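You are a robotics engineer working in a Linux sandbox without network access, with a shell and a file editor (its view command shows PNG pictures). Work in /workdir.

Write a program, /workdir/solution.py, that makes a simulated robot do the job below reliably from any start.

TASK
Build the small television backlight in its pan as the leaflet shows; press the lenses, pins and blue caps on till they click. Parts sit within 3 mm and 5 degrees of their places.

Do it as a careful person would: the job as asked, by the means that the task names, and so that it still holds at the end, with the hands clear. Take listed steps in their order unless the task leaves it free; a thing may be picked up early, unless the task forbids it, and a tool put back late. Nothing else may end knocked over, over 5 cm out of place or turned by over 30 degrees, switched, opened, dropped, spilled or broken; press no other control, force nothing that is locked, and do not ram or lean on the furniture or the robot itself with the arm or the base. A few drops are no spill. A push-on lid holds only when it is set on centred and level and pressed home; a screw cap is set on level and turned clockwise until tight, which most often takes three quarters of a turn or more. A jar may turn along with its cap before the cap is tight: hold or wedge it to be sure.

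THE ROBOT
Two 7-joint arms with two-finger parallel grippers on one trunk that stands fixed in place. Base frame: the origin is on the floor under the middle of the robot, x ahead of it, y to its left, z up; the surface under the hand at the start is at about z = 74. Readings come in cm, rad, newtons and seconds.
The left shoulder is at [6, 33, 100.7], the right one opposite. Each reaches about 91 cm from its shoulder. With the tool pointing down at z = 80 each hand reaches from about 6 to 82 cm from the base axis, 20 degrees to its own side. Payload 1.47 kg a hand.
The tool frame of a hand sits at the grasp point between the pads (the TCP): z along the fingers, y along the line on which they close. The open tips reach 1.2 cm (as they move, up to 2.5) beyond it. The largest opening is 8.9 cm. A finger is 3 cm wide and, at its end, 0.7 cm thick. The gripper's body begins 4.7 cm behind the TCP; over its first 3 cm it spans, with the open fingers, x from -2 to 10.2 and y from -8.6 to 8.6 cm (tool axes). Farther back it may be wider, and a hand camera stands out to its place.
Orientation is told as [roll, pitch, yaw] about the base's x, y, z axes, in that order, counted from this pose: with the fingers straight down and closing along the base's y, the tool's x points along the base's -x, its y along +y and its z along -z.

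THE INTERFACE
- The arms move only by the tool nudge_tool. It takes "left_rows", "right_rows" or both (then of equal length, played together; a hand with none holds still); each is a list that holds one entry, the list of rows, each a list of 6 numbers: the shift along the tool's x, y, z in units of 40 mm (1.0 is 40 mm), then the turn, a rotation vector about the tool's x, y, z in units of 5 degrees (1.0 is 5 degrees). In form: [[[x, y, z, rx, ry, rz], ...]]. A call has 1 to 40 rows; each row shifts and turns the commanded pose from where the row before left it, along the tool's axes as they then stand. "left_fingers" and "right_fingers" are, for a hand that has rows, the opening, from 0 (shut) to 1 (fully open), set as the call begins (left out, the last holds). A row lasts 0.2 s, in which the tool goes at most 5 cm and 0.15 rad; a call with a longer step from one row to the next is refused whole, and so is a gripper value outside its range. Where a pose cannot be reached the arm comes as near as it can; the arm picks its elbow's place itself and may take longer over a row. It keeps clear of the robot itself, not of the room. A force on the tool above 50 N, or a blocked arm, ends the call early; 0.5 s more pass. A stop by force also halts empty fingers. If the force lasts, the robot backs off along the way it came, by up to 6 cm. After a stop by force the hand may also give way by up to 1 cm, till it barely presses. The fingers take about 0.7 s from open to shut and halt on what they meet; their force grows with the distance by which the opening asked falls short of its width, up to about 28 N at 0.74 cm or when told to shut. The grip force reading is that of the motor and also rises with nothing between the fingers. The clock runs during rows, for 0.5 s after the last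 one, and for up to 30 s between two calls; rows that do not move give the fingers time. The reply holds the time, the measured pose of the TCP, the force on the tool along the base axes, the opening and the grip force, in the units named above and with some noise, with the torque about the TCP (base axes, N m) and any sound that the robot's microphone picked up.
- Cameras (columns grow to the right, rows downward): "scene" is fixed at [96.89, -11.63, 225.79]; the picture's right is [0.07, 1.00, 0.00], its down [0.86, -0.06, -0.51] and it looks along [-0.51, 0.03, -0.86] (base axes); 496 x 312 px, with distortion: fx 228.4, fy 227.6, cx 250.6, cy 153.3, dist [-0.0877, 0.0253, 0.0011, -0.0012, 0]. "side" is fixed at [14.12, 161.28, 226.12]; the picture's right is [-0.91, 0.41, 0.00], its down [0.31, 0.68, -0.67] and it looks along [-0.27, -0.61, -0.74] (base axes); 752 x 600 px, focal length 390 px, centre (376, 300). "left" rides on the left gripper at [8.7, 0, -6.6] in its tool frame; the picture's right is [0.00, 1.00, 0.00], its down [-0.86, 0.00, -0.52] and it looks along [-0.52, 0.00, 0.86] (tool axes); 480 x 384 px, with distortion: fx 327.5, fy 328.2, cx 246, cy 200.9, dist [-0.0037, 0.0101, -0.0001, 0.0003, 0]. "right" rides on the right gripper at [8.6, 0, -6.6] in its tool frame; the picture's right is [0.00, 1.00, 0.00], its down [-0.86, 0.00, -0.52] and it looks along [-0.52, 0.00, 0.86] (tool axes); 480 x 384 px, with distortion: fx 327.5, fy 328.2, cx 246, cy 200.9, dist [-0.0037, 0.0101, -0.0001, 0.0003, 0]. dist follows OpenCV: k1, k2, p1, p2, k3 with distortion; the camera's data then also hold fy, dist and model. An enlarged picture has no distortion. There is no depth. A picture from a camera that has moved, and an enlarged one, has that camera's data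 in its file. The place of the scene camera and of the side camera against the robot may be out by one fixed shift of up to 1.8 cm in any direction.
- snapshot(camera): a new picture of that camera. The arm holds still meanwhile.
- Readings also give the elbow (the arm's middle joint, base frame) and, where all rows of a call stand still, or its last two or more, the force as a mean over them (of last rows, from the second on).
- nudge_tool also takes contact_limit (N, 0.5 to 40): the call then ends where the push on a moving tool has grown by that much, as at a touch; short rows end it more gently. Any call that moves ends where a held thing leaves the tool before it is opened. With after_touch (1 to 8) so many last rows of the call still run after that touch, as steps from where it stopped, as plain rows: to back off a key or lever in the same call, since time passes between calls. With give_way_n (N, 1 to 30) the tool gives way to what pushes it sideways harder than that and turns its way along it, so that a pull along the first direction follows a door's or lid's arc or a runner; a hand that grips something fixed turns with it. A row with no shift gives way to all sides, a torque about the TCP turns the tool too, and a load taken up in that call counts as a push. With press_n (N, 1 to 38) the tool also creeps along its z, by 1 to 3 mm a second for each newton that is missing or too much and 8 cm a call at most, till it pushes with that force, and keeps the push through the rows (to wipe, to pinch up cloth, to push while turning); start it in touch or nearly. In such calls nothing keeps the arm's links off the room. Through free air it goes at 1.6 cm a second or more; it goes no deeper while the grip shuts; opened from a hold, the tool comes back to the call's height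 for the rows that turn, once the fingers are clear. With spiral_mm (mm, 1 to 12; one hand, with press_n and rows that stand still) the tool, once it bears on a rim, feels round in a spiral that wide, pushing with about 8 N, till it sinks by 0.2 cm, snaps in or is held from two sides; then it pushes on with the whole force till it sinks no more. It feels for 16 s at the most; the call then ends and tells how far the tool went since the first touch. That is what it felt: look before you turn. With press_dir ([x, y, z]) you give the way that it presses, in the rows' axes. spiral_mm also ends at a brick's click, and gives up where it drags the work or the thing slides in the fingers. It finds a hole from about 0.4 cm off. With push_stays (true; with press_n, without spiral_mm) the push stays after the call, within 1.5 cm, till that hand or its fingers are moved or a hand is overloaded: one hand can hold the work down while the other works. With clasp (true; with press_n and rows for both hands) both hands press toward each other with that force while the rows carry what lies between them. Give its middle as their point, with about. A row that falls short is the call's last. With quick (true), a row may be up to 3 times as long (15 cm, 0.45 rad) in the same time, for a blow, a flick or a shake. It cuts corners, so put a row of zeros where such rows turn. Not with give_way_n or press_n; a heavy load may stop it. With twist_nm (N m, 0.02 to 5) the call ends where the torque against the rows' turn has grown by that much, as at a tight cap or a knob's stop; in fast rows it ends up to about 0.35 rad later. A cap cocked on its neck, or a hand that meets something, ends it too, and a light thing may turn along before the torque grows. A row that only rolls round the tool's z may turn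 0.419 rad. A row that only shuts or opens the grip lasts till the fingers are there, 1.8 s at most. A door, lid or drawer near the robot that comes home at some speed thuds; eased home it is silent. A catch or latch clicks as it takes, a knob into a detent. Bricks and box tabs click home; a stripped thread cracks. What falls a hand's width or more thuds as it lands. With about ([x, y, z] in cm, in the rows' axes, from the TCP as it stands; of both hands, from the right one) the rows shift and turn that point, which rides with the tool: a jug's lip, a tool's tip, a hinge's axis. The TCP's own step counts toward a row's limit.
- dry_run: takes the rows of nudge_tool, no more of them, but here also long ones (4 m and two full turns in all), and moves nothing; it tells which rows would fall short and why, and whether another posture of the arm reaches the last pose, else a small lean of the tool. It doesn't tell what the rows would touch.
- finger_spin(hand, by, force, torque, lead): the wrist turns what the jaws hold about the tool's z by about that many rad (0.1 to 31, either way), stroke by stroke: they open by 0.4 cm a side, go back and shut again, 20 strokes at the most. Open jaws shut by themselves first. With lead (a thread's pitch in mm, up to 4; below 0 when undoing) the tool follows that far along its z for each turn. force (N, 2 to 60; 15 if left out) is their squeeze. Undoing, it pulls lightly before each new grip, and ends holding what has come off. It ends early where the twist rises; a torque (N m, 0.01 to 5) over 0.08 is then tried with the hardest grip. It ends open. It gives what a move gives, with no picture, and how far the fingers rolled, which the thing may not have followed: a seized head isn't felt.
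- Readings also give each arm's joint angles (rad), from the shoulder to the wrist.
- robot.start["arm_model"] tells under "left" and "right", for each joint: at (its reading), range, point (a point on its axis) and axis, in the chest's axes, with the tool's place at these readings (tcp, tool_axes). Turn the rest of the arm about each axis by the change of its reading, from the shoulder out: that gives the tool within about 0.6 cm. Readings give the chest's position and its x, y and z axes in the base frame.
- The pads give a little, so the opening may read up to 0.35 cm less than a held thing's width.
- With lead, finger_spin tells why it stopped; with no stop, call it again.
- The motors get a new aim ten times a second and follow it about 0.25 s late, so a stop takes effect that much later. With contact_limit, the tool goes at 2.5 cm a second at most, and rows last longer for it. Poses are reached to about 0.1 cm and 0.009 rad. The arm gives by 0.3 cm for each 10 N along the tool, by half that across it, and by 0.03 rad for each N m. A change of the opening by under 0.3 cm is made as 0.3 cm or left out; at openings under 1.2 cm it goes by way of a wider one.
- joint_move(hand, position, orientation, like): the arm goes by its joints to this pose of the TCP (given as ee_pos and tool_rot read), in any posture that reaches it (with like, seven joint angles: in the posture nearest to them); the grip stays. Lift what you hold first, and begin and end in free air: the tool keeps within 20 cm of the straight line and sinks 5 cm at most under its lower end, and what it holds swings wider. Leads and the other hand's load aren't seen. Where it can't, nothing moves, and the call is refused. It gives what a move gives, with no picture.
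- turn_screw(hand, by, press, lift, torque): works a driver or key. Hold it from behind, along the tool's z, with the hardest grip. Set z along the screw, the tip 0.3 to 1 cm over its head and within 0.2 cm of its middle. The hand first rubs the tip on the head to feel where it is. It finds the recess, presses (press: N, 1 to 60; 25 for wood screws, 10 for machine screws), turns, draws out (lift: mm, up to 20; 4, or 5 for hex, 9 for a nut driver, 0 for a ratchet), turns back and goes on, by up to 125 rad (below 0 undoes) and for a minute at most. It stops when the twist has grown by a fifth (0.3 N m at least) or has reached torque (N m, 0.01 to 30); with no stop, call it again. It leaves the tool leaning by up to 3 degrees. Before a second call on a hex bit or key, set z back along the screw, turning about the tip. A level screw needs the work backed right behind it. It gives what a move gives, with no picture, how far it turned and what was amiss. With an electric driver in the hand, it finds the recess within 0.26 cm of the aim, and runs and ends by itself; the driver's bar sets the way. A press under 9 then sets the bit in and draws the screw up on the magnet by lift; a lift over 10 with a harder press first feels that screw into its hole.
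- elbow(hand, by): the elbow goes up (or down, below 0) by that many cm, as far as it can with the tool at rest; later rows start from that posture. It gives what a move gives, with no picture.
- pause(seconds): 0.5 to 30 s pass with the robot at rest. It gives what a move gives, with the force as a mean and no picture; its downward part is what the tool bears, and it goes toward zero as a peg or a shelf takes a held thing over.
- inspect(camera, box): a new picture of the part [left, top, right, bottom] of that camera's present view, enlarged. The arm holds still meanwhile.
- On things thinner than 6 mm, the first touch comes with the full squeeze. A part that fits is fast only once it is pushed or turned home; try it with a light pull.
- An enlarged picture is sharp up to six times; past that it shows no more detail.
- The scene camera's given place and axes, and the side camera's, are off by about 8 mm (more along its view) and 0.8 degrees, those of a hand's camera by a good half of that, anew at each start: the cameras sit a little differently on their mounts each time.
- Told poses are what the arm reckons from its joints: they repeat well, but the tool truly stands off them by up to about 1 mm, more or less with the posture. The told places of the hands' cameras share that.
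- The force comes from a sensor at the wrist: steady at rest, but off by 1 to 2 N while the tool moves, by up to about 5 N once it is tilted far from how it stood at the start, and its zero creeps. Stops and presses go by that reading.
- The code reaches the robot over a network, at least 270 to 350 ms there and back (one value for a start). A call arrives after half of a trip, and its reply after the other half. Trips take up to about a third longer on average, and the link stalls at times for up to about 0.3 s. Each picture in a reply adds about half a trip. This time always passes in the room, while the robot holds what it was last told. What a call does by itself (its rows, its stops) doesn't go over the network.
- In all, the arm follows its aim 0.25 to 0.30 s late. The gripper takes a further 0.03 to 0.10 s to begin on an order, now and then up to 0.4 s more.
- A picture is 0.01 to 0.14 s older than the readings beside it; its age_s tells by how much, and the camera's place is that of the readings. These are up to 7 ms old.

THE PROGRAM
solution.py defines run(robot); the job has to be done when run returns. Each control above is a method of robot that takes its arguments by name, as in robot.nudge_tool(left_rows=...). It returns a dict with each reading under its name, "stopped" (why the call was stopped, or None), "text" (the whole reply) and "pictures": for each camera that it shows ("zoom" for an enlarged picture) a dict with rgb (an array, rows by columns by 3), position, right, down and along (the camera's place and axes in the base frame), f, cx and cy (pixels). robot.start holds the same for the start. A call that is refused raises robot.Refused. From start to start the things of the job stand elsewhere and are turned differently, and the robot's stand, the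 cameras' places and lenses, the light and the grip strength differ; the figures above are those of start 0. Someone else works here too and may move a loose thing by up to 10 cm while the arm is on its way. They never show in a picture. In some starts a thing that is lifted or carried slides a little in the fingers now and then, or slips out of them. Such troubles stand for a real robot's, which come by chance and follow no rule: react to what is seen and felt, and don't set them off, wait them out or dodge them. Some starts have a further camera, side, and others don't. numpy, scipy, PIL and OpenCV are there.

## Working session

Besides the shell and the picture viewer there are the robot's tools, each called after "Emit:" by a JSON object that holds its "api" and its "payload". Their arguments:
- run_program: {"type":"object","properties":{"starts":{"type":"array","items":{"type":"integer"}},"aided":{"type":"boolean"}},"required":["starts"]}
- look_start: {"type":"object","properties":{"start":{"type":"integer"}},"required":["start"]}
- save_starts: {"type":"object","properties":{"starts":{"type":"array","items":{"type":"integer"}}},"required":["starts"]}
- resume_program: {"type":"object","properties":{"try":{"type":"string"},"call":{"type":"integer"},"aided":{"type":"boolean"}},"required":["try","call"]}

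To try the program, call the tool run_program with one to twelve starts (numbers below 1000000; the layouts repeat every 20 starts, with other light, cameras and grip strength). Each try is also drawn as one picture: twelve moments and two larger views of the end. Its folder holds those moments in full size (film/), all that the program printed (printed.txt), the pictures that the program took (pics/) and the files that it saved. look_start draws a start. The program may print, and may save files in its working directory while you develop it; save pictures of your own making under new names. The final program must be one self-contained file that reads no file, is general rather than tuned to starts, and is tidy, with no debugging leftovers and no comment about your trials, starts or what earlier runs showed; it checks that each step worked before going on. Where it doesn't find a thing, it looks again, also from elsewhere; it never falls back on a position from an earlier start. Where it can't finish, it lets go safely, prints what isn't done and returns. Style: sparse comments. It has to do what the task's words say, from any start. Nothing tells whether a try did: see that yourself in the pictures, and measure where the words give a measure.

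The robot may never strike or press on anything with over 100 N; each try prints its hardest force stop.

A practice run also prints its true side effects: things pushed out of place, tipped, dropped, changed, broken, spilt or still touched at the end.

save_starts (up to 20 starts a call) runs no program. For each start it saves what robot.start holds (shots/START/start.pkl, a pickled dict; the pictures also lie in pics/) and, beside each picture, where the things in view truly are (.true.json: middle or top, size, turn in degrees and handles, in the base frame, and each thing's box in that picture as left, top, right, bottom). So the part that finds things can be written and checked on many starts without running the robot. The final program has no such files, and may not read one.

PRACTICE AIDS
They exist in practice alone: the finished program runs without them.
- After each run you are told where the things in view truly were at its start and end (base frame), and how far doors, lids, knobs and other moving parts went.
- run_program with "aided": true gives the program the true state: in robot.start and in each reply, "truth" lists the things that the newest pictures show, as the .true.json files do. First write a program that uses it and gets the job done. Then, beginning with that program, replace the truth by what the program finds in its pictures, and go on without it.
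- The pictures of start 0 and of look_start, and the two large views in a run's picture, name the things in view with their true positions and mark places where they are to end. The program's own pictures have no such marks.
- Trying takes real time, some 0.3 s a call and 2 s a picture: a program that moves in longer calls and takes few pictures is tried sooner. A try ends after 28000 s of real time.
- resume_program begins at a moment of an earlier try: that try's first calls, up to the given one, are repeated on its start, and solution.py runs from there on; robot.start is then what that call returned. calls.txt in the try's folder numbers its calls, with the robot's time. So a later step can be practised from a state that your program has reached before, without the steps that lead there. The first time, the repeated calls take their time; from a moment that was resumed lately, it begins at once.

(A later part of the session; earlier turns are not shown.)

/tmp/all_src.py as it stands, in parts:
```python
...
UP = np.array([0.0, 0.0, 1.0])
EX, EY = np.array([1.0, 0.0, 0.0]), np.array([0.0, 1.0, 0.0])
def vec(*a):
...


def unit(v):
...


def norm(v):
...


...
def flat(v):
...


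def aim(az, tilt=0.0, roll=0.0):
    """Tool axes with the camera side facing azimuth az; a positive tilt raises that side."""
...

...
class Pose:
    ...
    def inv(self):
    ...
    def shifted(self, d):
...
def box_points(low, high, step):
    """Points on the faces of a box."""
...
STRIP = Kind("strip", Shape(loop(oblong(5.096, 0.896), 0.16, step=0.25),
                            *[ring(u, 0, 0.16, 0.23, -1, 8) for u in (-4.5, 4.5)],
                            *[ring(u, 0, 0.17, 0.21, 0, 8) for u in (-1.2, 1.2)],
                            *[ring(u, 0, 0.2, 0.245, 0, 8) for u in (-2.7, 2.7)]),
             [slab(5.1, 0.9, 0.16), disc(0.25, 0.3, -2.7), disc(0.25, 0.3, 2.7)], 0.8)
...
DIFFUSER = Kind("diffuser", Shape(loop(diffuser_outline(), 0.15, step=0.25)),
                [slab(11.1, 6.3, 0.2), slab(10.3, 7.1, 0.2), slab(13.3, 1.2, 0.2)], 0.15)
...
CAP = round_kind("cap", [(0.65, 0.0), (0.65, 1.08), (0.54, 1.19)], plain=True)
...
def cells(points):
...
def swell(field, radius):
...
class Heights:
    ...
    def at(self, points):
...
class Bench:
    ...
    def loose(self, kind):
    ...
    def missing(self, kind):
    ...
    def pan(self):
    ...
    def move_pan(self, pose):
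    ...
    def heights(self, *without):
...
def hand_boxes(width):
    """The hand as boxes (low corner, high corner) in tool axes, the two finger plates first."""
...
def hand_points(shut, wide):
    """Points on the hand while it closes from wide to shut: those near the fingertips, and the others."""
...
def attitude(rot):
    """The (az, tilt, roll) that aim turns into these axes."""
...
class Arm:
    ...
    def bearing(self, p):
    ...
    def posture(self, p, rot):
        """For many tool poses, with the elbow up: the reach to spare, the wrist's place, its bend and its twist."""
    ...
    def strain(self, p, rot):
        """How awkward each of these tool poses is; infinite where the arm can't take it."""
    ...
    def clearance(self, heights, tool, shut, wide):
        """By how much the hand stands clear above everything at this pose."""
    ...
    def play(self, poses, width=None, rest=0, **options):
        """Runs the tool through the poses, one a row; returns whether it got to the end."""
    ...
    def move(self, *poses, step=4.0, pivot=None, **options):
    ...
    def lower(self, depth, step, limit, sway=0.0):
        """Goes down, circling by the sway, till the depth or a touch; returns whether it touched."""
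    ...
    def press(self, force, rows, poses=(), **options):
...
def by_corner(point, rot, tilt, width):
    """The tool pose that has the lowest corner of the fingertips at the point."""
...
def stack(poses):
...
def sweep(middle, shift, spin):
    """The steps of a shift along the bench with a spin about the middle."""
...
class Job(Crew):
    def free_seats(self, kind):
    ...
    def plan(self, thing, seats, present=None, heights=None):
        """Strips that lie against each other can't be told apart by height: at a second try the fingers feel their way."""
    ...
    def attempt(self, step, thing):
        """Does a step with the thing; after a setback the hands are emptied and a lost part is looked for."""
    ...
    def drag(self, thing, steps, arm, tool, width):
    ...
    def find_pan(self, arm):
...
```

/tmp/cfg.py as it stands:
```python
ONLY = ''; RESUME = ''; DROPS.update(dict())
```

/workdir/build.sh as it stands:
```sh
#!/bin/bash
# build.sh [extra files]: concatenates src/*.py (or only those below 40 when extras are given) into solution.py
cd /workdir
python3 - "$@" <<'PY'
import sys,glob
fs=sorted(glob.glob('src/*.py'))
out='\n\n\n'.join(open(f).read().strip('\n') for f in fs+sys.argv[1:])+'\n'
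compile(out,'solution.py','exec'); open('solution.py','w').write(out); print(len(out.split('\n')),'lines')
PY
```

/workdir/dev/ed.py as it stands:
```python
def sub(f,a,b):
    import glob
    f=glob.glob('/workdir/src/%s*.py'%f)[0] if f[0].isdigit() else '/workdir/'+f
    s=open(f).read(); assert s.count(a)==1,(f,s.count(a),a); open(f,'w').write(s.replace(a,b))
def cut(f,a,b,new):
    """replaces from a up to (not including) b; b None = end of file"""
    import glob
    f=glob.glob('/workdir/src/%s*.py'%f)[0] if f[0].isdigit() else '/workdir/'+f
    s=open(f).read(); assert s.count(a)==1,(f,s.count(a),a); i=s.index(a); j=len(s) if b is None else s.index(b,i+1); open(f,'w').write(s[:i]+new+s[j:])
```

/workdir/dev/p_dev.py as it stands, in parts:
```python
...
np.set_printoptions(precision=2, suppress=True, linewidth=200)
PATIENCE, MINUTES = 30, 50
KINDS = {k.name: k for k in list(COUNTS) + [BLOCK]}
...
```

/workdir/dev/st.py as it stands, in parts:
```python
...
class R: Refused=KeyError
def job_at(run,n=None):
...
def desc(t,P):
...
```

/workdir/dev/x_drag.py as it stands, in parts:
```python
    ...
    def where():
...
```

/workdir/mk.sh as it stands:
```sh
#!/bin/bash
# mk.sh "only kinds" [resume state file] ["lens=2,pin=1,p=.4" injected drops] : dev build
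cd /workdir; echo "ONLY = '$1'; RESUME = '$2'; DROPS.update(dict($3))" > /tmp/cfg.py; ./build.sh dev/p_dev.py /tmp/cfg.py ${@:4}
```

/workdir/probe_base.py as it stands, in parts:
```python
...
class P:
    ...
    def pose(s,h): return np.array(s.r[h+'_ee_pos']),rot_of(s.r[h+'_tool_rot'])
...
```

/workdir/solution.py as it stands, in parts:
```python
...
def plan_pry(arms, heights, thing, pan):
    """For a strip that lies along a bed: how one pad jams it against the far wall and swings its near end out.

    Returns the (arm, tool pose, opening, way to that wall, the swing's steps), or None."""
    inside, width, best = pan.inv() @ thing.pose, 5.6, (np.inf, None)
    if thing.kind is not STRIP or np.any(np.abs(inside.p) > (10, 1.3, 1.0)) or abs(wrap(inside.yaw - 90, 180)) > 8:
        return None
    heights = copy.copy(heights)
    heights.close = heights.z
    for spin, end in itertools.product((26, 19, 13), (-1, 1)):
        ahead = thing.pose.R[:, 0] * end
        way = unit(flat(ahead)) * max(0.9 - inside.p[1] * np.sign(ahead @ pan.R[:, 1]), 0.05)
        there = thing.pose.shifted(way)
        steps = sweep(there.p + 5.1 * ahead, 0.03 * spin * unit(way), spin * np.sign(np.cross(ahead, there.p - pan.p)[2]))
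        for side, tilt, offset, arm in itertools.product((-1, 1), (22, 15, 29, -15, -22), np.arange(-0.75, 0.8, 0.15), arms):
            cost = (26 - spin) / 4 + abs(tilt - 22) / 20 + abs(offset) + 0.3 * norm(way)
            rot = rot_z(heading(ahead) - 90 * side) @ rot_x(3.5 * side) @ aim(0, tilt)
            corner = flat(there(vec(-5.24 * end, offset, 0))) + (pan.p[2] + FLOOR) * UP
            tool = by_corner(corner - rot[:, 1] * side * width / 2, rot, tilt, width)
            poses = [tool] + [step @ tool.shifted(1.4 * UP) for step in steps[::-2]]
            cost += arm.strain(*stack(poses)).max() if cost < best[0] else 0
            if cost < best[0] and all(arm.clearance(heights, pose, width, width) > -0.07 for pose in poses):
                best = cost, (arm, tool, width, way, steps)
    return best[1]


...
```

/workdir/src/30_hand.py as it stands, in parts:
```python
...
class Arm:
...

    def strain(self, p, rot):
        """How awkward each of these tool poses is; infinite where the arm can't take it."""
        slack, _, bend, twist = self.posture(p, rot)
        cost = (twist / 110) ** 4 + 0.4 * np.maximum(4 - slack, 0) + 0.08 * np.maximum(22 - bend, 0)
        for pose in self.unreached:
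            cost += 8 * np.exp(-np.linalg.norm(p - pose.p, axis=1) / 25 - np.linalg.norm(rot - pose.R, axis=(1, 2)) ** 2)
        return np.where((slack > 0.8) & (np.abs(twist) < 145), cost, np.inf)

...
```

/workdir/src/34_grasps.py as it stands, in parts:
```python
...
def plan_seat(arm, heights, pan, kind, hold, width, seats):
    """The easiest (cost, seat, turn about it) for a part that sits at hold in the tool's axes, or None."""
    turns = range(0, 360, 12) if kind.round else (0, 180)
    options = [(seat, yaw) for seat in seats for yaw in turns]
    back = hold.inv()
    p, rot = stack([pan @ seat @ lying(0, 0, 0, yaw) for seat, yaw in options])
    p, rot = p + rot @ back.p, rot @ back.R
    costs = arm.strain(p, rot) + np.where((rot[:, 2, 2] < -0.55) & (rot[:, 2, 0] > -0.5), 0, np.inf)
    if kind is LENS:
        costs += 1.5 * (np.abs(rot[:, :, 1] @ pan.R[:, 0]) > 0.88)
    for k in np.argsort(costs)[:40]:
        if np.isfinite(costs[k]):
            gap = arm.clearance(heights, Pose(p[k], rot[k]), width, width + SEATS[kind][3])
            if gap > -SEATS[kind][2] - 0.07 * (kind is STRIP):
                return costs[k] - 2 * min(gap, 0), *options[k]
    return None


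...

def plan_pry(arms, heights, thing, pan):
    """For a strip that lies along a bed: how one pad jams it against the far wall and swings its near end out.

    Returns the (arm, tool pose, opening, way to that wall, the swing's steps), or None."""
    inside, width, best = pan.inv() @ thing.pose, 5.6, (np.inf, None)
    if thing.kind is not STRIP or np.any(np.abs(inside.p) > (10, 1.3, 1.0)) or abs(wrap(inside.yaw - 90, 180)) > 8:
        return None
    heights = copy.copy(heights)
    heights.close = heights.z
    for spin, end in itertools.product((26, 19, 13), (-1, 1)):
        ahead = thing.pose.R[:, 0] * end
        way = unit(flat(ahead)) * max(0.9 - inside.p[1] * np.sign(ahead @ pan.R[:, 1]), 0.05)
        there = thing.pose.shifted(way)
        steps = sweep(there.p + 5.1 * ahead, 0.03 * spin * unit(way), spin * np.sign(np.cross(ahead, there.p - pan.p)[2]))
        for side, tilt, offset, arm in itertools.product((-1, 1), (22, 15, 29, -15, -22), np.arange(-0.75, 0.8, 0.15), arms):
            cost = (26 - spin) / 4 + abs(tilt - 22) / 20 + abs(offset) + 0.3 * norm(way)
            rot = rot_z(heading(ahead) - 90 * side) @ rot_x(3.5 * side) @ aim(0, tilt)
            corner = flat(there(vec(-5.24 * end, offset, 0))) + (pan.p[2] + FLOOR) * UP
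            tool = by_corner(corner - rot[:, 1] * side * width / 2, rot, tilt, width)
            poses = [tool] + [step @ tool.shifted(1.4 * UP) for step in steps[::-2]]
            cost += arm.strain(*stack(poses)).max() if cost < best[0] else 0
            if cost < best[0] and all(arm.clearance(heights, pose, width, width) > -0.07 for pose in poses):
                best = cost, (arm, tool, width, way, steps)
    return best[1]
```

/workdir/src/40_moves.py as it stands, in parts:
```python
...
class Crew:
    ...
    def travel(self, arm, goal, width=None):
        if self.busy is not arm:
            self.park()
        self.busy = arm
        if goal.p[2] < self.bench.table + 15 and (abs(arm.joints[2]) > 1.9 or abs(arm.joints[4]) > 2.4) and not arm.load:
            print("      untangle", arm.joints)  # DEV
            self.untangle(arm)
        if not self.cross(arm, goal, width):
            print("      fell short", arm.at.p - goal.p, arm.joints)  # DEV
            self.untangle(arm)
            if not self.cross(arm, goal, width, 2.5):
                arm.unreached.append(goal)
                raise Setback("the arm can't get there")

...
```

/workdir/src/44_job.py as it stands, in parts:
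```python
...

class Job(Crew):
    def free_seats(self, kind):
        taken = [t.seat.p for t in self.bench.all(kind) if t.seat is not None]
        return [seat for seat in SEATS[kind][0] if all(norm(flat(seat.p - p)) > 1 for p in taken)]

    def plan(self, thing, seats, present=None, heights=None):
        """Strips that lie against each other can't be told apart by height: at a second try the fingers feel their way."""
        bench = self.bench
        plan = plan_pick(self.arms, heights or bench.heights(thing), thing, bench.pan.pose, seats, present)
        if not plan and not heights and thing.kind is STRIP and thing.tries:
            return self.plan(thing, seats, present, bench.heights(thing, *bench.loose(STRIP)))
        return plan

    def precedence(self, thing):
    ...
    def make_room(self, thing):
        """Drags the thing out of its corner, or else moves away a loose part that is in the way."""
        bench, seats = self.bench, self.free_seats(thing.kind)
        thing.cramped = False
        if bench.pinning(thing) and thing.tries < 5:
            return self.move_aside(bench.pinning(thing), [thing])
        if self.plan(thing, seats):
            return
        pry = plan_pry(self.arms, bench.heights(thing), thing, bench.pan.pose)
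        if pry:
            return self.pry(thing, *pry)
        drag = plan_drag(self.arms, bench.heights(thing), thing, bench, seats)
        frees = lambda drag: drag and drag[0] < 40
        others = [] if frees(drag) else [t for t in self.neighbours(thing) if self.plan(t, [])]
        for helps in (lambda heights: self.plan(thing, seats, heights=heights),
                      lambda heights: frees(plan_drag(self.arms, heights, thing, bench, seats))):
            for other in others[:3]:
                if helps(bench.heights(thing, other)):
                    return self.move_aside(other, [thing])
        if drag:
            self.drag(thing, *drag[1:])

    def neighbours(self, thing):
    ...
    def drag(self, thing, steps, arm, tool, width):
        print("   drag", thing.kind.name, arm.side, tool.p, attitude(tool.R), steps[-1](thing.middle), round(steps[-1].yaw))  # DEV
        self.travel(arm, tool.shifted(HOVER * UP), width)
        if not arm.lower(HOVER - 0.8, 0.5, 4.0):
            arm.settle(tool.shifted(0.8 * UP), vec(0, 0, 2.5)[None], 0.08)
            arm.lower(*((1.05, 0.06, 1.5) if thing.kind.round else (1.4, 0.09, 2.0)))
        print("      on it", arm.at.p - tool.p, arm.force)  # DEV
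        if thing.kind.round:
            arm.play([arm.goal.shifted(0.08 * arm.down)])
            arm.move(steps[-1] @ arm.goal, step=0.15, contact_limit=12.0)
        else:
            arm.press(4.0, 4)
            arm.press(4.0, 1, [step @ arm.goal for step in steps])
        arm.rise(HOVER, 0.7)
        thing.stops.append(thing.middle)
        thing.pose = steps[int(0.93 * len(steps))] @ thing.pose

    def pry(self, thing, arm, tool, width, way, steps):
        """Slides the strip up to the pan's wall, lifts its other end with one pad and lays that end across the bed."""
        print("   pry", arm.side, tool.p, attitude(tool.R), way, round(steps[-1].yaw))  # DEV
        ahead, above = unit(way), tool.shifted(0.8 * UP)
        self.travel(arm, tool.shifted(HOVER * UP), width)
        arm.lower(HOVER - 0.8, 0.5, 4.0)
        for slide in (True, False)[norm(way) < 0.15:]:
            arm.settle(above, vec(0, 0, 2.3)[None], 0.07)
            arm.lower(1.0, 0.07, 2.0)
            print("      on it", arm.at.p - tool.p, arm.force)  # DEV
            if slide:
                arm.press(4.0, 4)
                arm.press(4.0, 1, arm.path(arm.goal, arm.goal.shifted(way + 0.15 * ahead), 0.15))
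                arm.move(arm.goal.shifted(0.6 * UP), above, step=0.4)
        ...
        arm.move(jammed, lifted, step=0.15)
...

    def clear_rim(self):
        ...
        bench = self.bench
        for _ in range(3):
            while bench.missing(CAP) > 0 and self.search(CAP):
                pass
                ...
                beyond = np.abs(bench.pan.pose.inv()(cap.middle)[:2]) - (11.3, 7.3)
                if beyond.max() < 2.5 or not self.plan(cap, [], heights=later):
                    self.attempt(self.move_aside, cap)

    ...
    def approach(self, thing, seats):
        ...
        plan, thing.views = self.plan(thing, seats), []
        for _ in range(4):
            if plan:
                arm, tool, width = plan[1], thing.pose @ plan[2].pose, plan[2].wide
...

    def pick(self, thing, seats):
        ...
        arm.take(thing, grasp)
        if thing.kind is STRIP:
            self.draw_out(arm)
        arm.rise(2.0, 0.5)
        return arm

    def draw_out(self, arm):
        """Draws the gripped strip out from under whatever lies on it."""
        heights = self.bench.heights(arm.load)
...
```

```bash
cd /workdir/dev; python3 - <<'E'
from ed import *
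sub('30','''    def strain(self, p, rot):
        """How awkward each of these tool poses is; infinite where the arm can't take it."""''','''    def strain(self, p, rot, spare=0.8):
        """How awkward each of these tool poses is; infinite where the arm can't take it with this reach to spare."""''')
sub('30','(slack > 0.8)','(slack > spare)')
sub('34','''    costs = arm.strain(p, rot) + np.where((rot[:, 2, 2] < -0.55) & (rot[:, 2, 0] > -0.5), 0, np.inf)
''','''    costs = arm.strain(p, rot, 0.3) + 6 * np.maximum(1.6 - arm.posture(p, rot)[0], 0)
    costs[(rot[:, 2, 2] > -0.55) | (rot[:, 2, 0] < -0.5)] = np.inf
''')
sub('34','''def plan_pry(arms, heights, thing, pan):''','''def plan_pull(arms, heights, thing, pan):
    """For a part that lies close outside the pan: how the shut fingers hook the wall there and draw the pan away.

    Returns the (steps, arm, tool pose, opening), or None."""
    place, halves = flat(pan.inv()(thing.middle)), vec(11.3, 7.3)
    beyond = np.abs(place[:2]) - halves
    k = np.argmax(beyond)
    out = np.sign(place[k]) * pan.R[:, k]
    if not 0 < beyond[k] < 3.0 or beyond.min() > 1.5 or out[0] < -0.5:
        return None
    wall = pan(0.4 * place) + (halves[k] - 0.4 * abs(place[k])) * out
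    wall[2] = heights.at(wall - 0.6 * out) - 0.9
    for gap, tilt, turned, arm in itertools.product((0.7, 1.0, 1.3, 1.6), (20, 28, 36, 44), (0, -20, 20), arms):
        tool = by_corner(wall + gap * out, aim(arm.bearing(wall) + turned, tilt), tilt, 0.0)
        if arm.strain(*stack([tool]))[0] < 2.5 and arm.clearance(heights, tool, 0.0, 0.0) > 0.3:
            return sweep(pan.p, -2.7 * out, 0), arm, tool, 0.0
    return None


def plan_pry(arms, heights, thing, pan, tried=()):''')
sub('34','''    heights = copy.copy(heights)
    heights.close = heights.z
''','''    heights, roomy = copy.copy(heights), copy.copy(heights)
    heights.close, roomy.close = heights.z, swell(heights.z, 0.3)
''')
sub('34','''            cost += arm.strain(*stack(poses)).max() if cost < best[0] else 0
''','''            cost += sum(1.5 * np.exp(-norm(tool.p - old.p) - 2 * norm(tool.R - old.R)) for old in tried)
            if cost < best[0]:
                cost += arm.strain(*stack(poses)).max() - 8 * min(arm.clearance(roomy, tool, width, width) + 0.07, 0)
''')
sub('40','''        if goal.p[2] < self.bench.table + 15 and (abs(arm.joints[2]) > 1.9 or abs(arm.joints[4]) > 2.4) and not arm.load:''',
'''        if goal.p[2] < self.bench.table + 15 and np.any(np.abs(arm.joints[:5:2]) > (2.8, 1.9, 2.4)) and not arm.load:''')
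sub('44','''class Job(Crew):
''','''class Job(Crew):
    def __init__(self, robot):
        super().__init__(robot)
        self.pried, self.pulled = [], 0.0

''')
sub('44','''        """Drags the thing out of its corner, or else moves away a loose part that is in the way."""''','''        """Gets the thing out of its corner, or else moves away a loose part or the pan if that is in the way."""''')
sub('44','''thing, bench.pan.pose)
        if pry:''','''thing, bench.pan.pose, self.pried)
        if pry:''')
sub('44','''        if drag:
            self.drag(thing, *drag[1:])
''','''        pull = self.pulled < 1.8 and (thing.tries > 2 or not frees(drag)) and plan_pull(self.arms, bench.heights(), thing, bench.pan.pose)
        if pull:
            self.pull_pan(*pull)
        elif drag:
            self.drag(thing, *drag[1:])

    def pull_pan(self, steps, arm, tool, width):
        bench, before = self.bench, self.bench.pan.pose
        self.drag(bench.pan, steps, arm, tool, width)
        bench.move_pan(bench.pan.pose)
        self.find_pan(arm)
        self.pulled += max(0.6, norm(bench.pan.pose.p - before.p))
''')
sub('44','''            arm.lower(*((1.05, 0.06, 1.5) if thing.kind.round else (1.4, 0.09, 2.0)))''','''            arm.lower(*((1.4, 0.09, 2.0) if thing.kind is STRIP else (1.05, 0.06, 1.5)))''')
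sub('44','''        if thing.kind.round:
            arm.play([arm.goal.shifted(0.08 * arm.down)])
            arm.move(steps[-1] @ arm.goal, step=0.15, contact_limit=12.0)
        else:
            arm.press(4.0, 4)
            arm.press(4.0, 1, [step @ arm.goal for step in steps])
''','''        if thing.kind is STRIP:
            arm.press(4.0, 4)
            arm.press(4.0, 1, [step @ arm.goal for step in steps])
        else:
            arm.play([arm.goal.shifted(0.08 * arm.down)])
            arm.move(steps[-1] @ arm.goal, step=0.15, contact_limit=12.0)
''')
sub('44','''        ahead, above = unit(way), tool.shifted(0.8 * UP)
''','''        ahead, above = unit(way), tool.shifted(0.8 * UP)
        self.pried.append(tool)
''')
sub('44','''                if beyond.max() < 2.5 or not self.plan(cap, [], heights=later):
                    self.attempt(self.move_aside, cap)''','''                if beyond.max() < 2.5 or not self.plan(cap, [], heights=later):
                    self.attempt(self.make_room if cap.cramped else self.move_aside, cap)''')
sub('44','''        for _ in range(3):
            while bench.missing(CAP)''','''        for _ in range(4):
            while bench.missing(CAP)''')
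E
cd ..; ./build.sh; cd dev; cat > t_203.py <<'E'
from st import *
J=job_at('042_start203',136); b=J.bench
t=min(b.loose(STRIP),key=lambda t:norm(t.pose.p-b.pan.pose.p)); pan=b.pan.pose
H=b.heights(t); tried=[]
for k in range(4):
    t0=time.time(); arm,tool,width,way,steps=plan_pry(J.arms,H,t,pan,tried); tried.append(tool)
    P=tool(box_points(*hand_boxes(width)[0],.05)); Q=tool(box_points(*hand_boxes(width)[1],.05)); P=np.vstack([P,Q])
    print(arm.side,tool.p,attitude(tool.R).round(),way,round(steps[-1].yaw),pan.inv()(P[P[:,2].argmin()]),'%.1fs'%(time.time()-t0))
for n in (24,632,809):
    J=job_at('042_start208',n); b=J.bench; c=max(b.loose(CAP),key=lambda t:t.pose.p[0]); print(b.pan.pose.p,c.pose.p,desc(c,J.plan(c,[])))
    P=plan_pull(J.arms,b.heights(),c,b.pan.pose); print(P and (P[0][-1].p,P[1].side,P[2].p,attitude(P[2].R)))
    if n==632:
        t=b.loose(DIFFUSER)[0]; print(desc(t,J.plan(t,J.free_seats(DIFFUSER))))
    b.move_pan(P[0][-2]@b.pan.pose); print(desc(c,J.plan(c,J.free_seats(CAP))))
E
OMP_NUM_THREADS=1 python3 t_203.py
```

```text
2602 lines
right [69.973 -4.603 77.002] [90. 15. -4.] [ 0.857 -0.008  0.   ] 26 [2.132 5.092 0.254] 0.7s
left [69.954 -6.185 77.089] [-92.  22.   4.] [ 0.857 -0.008  0.   ] 26 [1.982 5.094 0.254] 0.7s
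right [69.965 -4.919 77.089] [91. 22. -4.] [ 0.857 -0.008  0.   ] 26 [2.132 5.092 0.254] 0.8s
right [69.973 -4.603 77.002] [-90. -15.   4.] [ 0.857 -0.008  0.   ] 26 [2.132 5.092 0.254] 0.8s
[ 74.713 -23.005  74.059] [ 84.514 -15.79   74.035] r 3.0 fit az31 t32 r0 w2.3
(array([-2.7  , -0.032,  0.009]), 'right', array([ 83.537, -19.975,  78.657]), array([ 9.643, 20.   ,  0.   ]))
r 2.4 fit az11 t32 r-0 w2.3
[ 75.932 -23.2    74.   ] [ 84.588 -15.776  73.944] NONE
(array([-2.7  , -0.023,  0.   ]), 'right', array([ 84.466, -20.099,  78.63 ]), array([ 9.409, 20.   ,  0.   ]))
r 8.6 fit az-84 t0 r20 w3.6
r 2.5 fit az0 t32 r0 w2.3
[ 76.03  -23.286  74.   ] [ 84.588 -15.776  73.944] NONE
(array([-2.7  , -0.031,  0.   ]), 'right', array([ 84.46 , -20.199,  79.781]), array([ 9.369, 28.   ,  0.   ]))
r 2.5 fit az1 t32 r0 w2.3
```

```bash
cd /workdir/dev; cat > t_203b.py <<'E'
from st import *
J=job_at('042_start203',136); b=J.bench
t=min(b.loose(STRIP),key=lambda t:norm(t.pose.p-b.pan.pose.p)); pan=b.pan.pose
H=b.heights(t); arm,tool,width,way,steps=plan_pry(J.arms,H,t,pan)
R=copy.copy(H); R.close=swell(H.z,.3); H.close=H.z
near,far=hand_points(5.6,5.6)
for dy in np.arange(-1.2,.3,.15):
    T=tool.shifted(dy*EY); P=T(near); g=P[:,2]-R.close[cells(P)]; k=g.argmin()
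    print(round(dy,2),[round(arm.clearance(H,p,width,width),2) for p in [T]+[s@T.shifted(1.4*UP) for s in steps[::-2]]],round(arm.clearance(R,T,width,width),2),pan.inv()(P[k]))
E
OMP_NUM_THREADS=1 python3 t_203b.py
```

```text
-1.2 [-0.05, 1.35, 1.29, 0.94, 0.62] -1.01 [1.065 5.725 1.686]
-1.05 [-0.05, 1.35, 1.27, 0.9, 0.57] -1.01 [1.215 5.724 1.686]
-0.9 [-0.05, 1.35, 1.22, 0.89, 0.57] -1.01 [1.365 5.723 1.686]
-0.75 [-0.05, 1.35, 1.18, 0.84, 0.77] -1.01 [1.515 5.722 1.686]
-0.6 [-0.05, 1.35, 1.12, 0.78, 0.98] -1.01 [1.665 5.722 1.686]
-0.45 [-0.05, 1.35, 1.12, 0.73, 1.1] -1.01 [1.815 5.721 1.686]
-0.3 [-0.05, 1.35, 1.05, 0.72, 1.3] -1.01 [1.965 5.72  1.686]
-0.15 [-0.05, 1.34, 1.01, 0.66, 1.35] -1.01 [2.115 5.719 1.686]
-0.0 [-0.05, 1.34, 1.0, 0.62, 1.35] -1.01 [2.265 5.718 1.686]
0.15 [-0.05, 1.29, 0.94, 0.61, 1.35] -1.01 [2.415 5.717 1.686]
```

```bash
cd /workdir/dev; python3 - <<'E'
from ed import *
sub('34','swell(heights.z, 0.3)\n','swell(heights.z * (heights.z < pan.p[2] + 2), 0.3)\n')
sub('34','.max() - 8 * min(arm.clearance(roomy','.max() - 15 * min(arm.clearance(roomy')
E
cd ..; ./build.sh; cd dev; OMP_NUM_THREADS=1 python3 t_203.py | head -4; cd ..; cat > /tmp/peek.py <<'E'
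PEEK = True
E
./mk.sh "strip" /workdir/runs/042_start203/state_136.pkl "" /tmp/peek.py; sed -i 's/^PATIENCE, MINUTES = 30, 50/PATIENCE, MINUTES = 4, 6/' solution.py; grep -n "cramped" dev/p_dev.py
```

```text
2602 lines
left [69.958 -5.735 77.089] [-92.  22.   4.] [ 0.857 -0.008  0.   ] 26 [2.432 5.087 0.254] 0.2s
right [73.372 -5.399 77.089] [88. 22.  4.] [-0.943  0.008  0.   ] -26 [ 1.535 -5.098  0.254] 0.2s
right [69.969 -5.053 77.002] [90. 15. -4.] [ 0.857 -0.008  0.   ] 26 [1.682 5.098 0.254] 0.2s
right [69.961 -5.369 77.089] [91. 22. -4.] [ 0.857 -0.008  0.   ] 26 [1.682 5.098 0.254] 0.3s
2785 lines
```

```bash
cd /workdir/dev; python3 - <<'E'
from ed import *
sub('34','abs(tilt - 22) / 20 + abs(offset) +','abs(tilt - 22) / 20 + 2.5 * abs(offset) +')
E
cd ..; ./build.sh; cd dev; OMP_NUM_THREADS=1 python3 t_203.py 2>/dev/null | head -4; cd ..; ./mk.sh "strip" /workdir/runs/042_start203/state_136.pkl "" /tmp/peek.py; sed -i 's/^PATIENCE, MINUTES = 30, 50/PATIENCE, MINUTES = 5, 5/' solution.py
```

```text
2602 lines
right [73.372 -5.399 77.089] [88. 22.  4.] [-0.943  0.008  0.   ] -26 [ 1.535 -5.098  0.254] 0.2s
right [69.969 -5.053 77.002] [90. 15. -4.] [ 0.857 -0.008  0.   ] 26 [1.682 5.098 0.254] 0.2s
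right [69.961 -5.369 77.089] [91. 22. -4.] [ 0.857 -0.008  0.   ] 26 [1.682 5.098 0.254] 0.2s
left [69.955 -6.035 77.089] [-92.  22.   4.] [ 0.857 -0.008  0.   ] 26 [2.132 5.092 0.254] 0.3s
2785 lines
```

Emit:
{"api": "resume_program", "payload": {"try": "042_start203", "call": 136, "aided": true}}

```text
start 203: the program ran to its end; ended at 447 s after 89 calls; force stops 0; side effects: none; picture: runs/043_start203/film.png
truly, at the start (base frame, cm): small backlight pan middle [71.7, -7.8, 76.3], turned -90.0 degrees; short light strip middle [53.6, -8.9, 75.6], turned -109.0 degrees; short light strip middle [57.8, -36.1, 74.2], turned -6.0 degrees; short light strip middle [60.2, -29.3, 74.2], turned -127.0 degrees; small white reflector middle [69.8, 17.1, 74.9], turned -98.0 degrees; small diffuser middle [80.7, -38.1, 76.1], turned -74.0 degrees; black panel frame middle [56.0, -38.0, 74.6], turned 98.0 degrees; round lens middle [53.6, 29.5, 75.8], turned -90.0 degrees; round lens middle [53.6, 25.5, 75.8], turned -90.0 degrees; round lens middle [53.6, 21.5, 75.8], turned -90.0 degrees; round lens middle [58.6, 29.5, 75.8], turned -90.0 degrees; round lens middle [58.6, 25.5, 75.8], turned -90.0 degrees; round lens middle [58.6, 21.5, 75.8], turned -90.0 degrees; support pin middle [48.6, 36.6, 73.5], turned 146.0 degrees; support pin middle [50.1, 13.8, 74.8], turned 131.0 degrees; blue push cap middle [64.7, 30.8, 74.6], turned 180.0 degrees
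truly, at the end (base frame, cm): small backlight pan middle [73.1, -7.8, 76.3], turned -91.0 degrees; short light strip middle [73.0, -14.1, 74.9], turned -91.0 degrees; short light strip middle [74.2, -7.8, 74.9], turned -64.0 degrees; short light strip middle [60.2, -29.3, 74.2], turned -127.0 degrees; small white reflector middle [69.8, 17.1, 74.9], turned -98.0 degrees; small diffuser middle [80.7, -38.1, 76.1], turned -74.0 degrees; black panel frame middle [56.0, -38.0, 74.6], turned 98.0 degrees; round lens middle [53.6, 25.5, 75.8], turned -90.0 degrees; round lens middle [53.6, 21.5, 75.8], turned -90.0 degrees; round lens middle [58.6, 21.5, 75.8], turned -90.0 degrees; blue push cap middle [82.8, -7.1, 74.6], turned 177.0 degrees; blue push cap middle [81.1, 24.7, 74.6], turned 115.0 degrees; blue push cap middle [57.7, -17.4, 74.6], turned -2.0 degrees; white tray middle [64.6, 62.5, 75.2], turned -90.0 degrees; strip rest middle [55.5, -5.1, 74.8], turned -84.0 degrees; leaflet middle [98.8, 2.6, 87.3], turned -92.0 degrees
truly, parts that move: white spares box right front ear turns from 90 (shut) to 0 (open) degrees: -0 at the start, -0 to -0 on the way, -0 at the end; white spares box inner wall turns from 90 (shut) to 0 (open) degrees: 0 at the start, 0 to 0 on the way, 0 at the end; white spares box front wall turns from 90 (shut) to 0 (open) degrees: -0 at the start, -0 to -0 on the way, -0 at the end
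                                                                                                                                                                                                                                                                                                                                                                                                                                                                                                                                                                                                                                                                                                                                                                                                                                                                                                                                                                                                                                                                                                                                                                                                                                                                                                                                                                                                                                                                                                                                                                                                                                                                                                                                                                                                                                                                                                                                                                                                                                                                                                                                                                                                                                                                                                                                                                                                                                                                                                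         END {'strip': 2, 'lens': 6, 'reflector': 1, 'pin': 2, 'diffuser': 1, 'frame': 1, 'cap': 4}
```

```bash
cd /workdir; cut -c1-260 runs/043_start203/printed.txt | grep -v "pic " | head -70
```

```text
      strip 0.74 2 [71.7  -5.92 74.25] 5.9052284999878655
      level 0.68 [71.7  -5.93 74.3 ]
      grounded 0.0
strip: there is no room for the fingers
## checkpoint 140 t 277 done 1
   pry right [73.37 -5.38 77.09] [88.31 21.96  3.77] [-0.94  0.    0.  ] -26
      on it [0.08 0.03 0.26] [-0.5 -1.   1.7]
      on it [-0.01  0.07  0.23] [-0.4 -0.5  1. ]
      PEEK [-0.6 -0.5  0.2] [('small backli', [71.6, -7.7, 76.3], 0, -90.0), ('short light ', [71.7, -14.1, 74.9], 0, -90.0), ('short light ', [71.3, -6.0, 74.6], 0, -91.0)]
      PEEK [-0.5 -0.6  0.2] [('small backli', [71.6, -7.7, 76.3], 0, -90.0), ('short light ', [71.7, -14.1, 74.9], 0, -90.0), ('short light ', [71.3, -6.0, 74.6], 0, -91.0)]
      PEEK [-0.5 -0.9 -0.1] [('small backli', [71.6, -7.7, 76.3], 0, -90.0), ('short light ', [71.7, -14.1, 74.9], 0, -90.0), ('short light ', [71.3, -6.0, 74.6], 0, -91.0)]
      pan found 0.84 [-0.04  0.1   0.04] 90.43805157840013
strip: it has been prised up
   search strip [(array([71.3, -5.7, 74.5]), 0.6)]
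## checkpoint 166 t 326 done 1
      strip 0.67 2 [71.25 -5.79 74.34] 8.589330455806353
      level 0.61 [71.24 -5.78 74.3 ]
      grounded 0.0
      TRUE ([71.3, -6.0, 74.6], 0, -91.0)
strip: there is no room for the fingers
## checkpoint 170 t 334 done 1
   pry right [69.93 -4.89 77.  ] [90.07 14.97 -3.62] [ 1.27 -0.02  0.  ] 26
      on it [ 0.03 -0.    0.24] [-0.3 -0.6  1.4]
      on it [ 0.   -0.03  0.23] [-0.6 -0.3  1.5]
      PEEK [-0.4 -0.6  0.6] [('small backli', [71.7, -7.7, 76.3], 0, -90.0), ('short light ', [71.7, -14.1, 74.9], 0, -90.0), ('short light ', [72.5, -6.0, 74.6], 0, -92.0)]
      PEEK [-0.3 -0.7  0.6] [('small backli', [71.7, -7.7, 76.3], 0, -90.0), ('short light ', [71.7, -14.1, 74.9], 0, -90.0), ('short light ', [72.5, -6.0, 74.6], 0, -92.0)]
      PEEK [-0.4 -0.6  0.6] [('small backli', [71.7, -7.7, 76.3], 0, -90.0), ('short light ', [71.7, -14.1, 74.9], 0, -90.0), ('short light ', [72.5, -6.0, 74.6], 0, -92.0)]
      pan found 0.87 [0.02 0.01 0.04] 90.44065615387132
strip: it has been prised up
   search strip [(array([72.5, -5.8, 74.4]), 0.61)]
## checkpoint 197 t 386 done 1
      strip 0.69 2 [72.49 -5.84 74.39] 7.124384316673608
      level 0.65 [72.48 -5.82 74.3 ]
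      grounded 0.0
strip: there is no room for the fingers
## checkpoint 201 t 396 done 1
   pry left [69.93 -5.87 77.09] [-92.84  21.96   3.77] [ 0.06 -0.    0.  ] 26
      on it [0.12 0.04 0.07] [-0.2  0.4  0.8]
      PEEK [-3.3  0.3  0.5] [('small backli', [72.2, -7.7, 76.3], 0, -90.0), ('short light ', [72.1, -14.1, 74.9], 0, -91.0), ('short light ', [73.1, -6.1, 75.2], 8, -92.0)]
      PEEK [ 0.   0.7 -0.1] [('small backli', [73.1, -7.8, 76.3], 0, -91.0), ('short light ', [73.0, -14.1, 74.9], 0, -91.0), ('short light ', [74.2, -7.8, 74.9], 0, -64.0)]
      PEEK [-0.5  0.7  0.1] [('small backli', [73.1, -7.8, 76.3], 0, -91.0), ('short light ', [73.0, -14.1, 74.9], 0, -91.0), ('short light ', [74.2, -7.8, 74.9], 0, -64.0)]
      pan found 0.87 [ 1.54 -0.12  0.07] 89.0755000546865
strip: it has been prised up
   search strip [(array([74.2, -7.5, 74.6]), 0.66)]
dev abort



                                                                                                                                                                                                                                                                    
```

```bash
cd /workdir && ls && cat mk.sh tidy.sh && wc -l src/* && grep -n "def " src/44_job* | head -80
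```

```text
alltruth.txt
build.sh
dev
mk.sh
mont.py
out
pics
probe_base.py
runs
short.sh
shots
show.sh
solution.py
src
start0
tailx.sh
tidy.sh
#!/bin/bash
# mk.sh "only kinds" [resume state file] ["lens=2,pin=1,p=.4" injected drops] : dev build
cd /workdir; echo "ONLY = '$1'; RESUME = '$2'; DROPS.update(dict($3))" > /tmp/cfg.py; ./build.sh dev/p_dev.py /tmp/cfg.py ${@:4}
#!/bin/bash
cd /workdir; ./build.sh >/dev/null; grep -v '# DEV' solution.py > /tmp/tidy.py; python3 -m py_compile /tmp/tidy.py && cp /tmp/tidy.py solution.py; wc -l solution.py
python3 -m pyflakes solution.py 2>/dev/null
python3 - <<'P'
import re,ast
s=open('/workdir/solution.py').read(); t=ast.parse(s)
names=set()
for n in ast.walk(t):
    if isinstance(n,(ast.FunctionDef,ast.ClassDef)): names.add(n.name)
    if isinstance(n,ast.Name) and isinstance(n.ctx,ast.Store): names.add(n.id)
    if isinstance(n,ast.Attribute) and isinstance(n.ctx,ast.Store): names.add(n.attr)
    if isinstance(n,ast.arg): names.add(n.arg)
loads={n.id for n in ast.walk(t) if isinstance(n,ast.Name) and isinstance(n.ctx,ast.Load)}|{n.attr for n in ast.walk(t) if isinstance(n,ast.Attribute) and isinstance(n.ctx,ast.Load)}
import builtins
print('unused',sorted(names-loads))
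print('undefined',sorted({n.id for n in ast.walk(t) if isinstance(n,ast.Name)}-names-set(dir(builtins))))
for f in ast.walk(t):
    if isinstance(f,ast.FunctionDef):
        st={n.id for n in ast.walk(f) if isinstance(n,ast.Name) and isinstance(n.ctx,ast.Store)}|{a.arg for a in f.args.args}
        ld={n.id for n in ast.walk(f) if isinstance(n,ast.Name) and isinstance(n.ctx,ast.Load)}
        if st-ld-{'_','self'}: print(f.name,st-ld-{'_','self'})
print('longest',max(map(len,s.split('\n'))))
P
   114 src/10_geometry.py
    60 src/20_view.py
   186 src/22_edges.py
   124 src/24_parts.py
    84 src/25_heights.py
   349 src/26_survey.py
   129 src/28_bench.py
   278 src/30_hand.py
   515 src/34_grasps.py
   128 src/40_moves.py
   165 src/42_measure.py
   447 src/44_job.py
  2579 total
7:    def __init__(self, robot):
11:    def free_seats(self, kind):
15:    def plan(self, thing, seats, present=None, heights=None):
23:    def precedence(self, thing):
29:    def install(self, kind):
44:    def attempt(self, step, thing):
63:    def fit_part(self, thing):
83:    def move_aside(self, thing, spared=()):
88:    def make_room(self, thing):
113:    def pull_pan(self, steps, arm, tool, width):
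120:    def neighbours(self, thing):
129:    def drag(self, thing, steps, arm, tool, width):
146:    def pry(self, thing, arm, tool, width, way, steps):
174:    def clear_rim(self):
186:    def covers(self):
189:    def examine(self, arm, thing, hover, width):
206:    def approach(self, thing, seats):
225:    def pick(self, thing, seats):
259:    def draw_out(self, arm):
268:    def feel(self, arm, points=()):
276:    def sight(self, arm, seat, yaw):
299:    def find_pan(self, arm):
314:    def push_home(self, arm, target):
347:    def tamp(self, arm, target, seat):
366:    def leave(self, arm, seat):
379:    def confirm(self, view, thing, seat):
399:    def set_down(self, arm, spared=()):
408:    def put_back(self, thing):
413:    def let_go(self, arm, depth):
423:    def build(self):
432:    def finish(self):
439:def run(robot):
```

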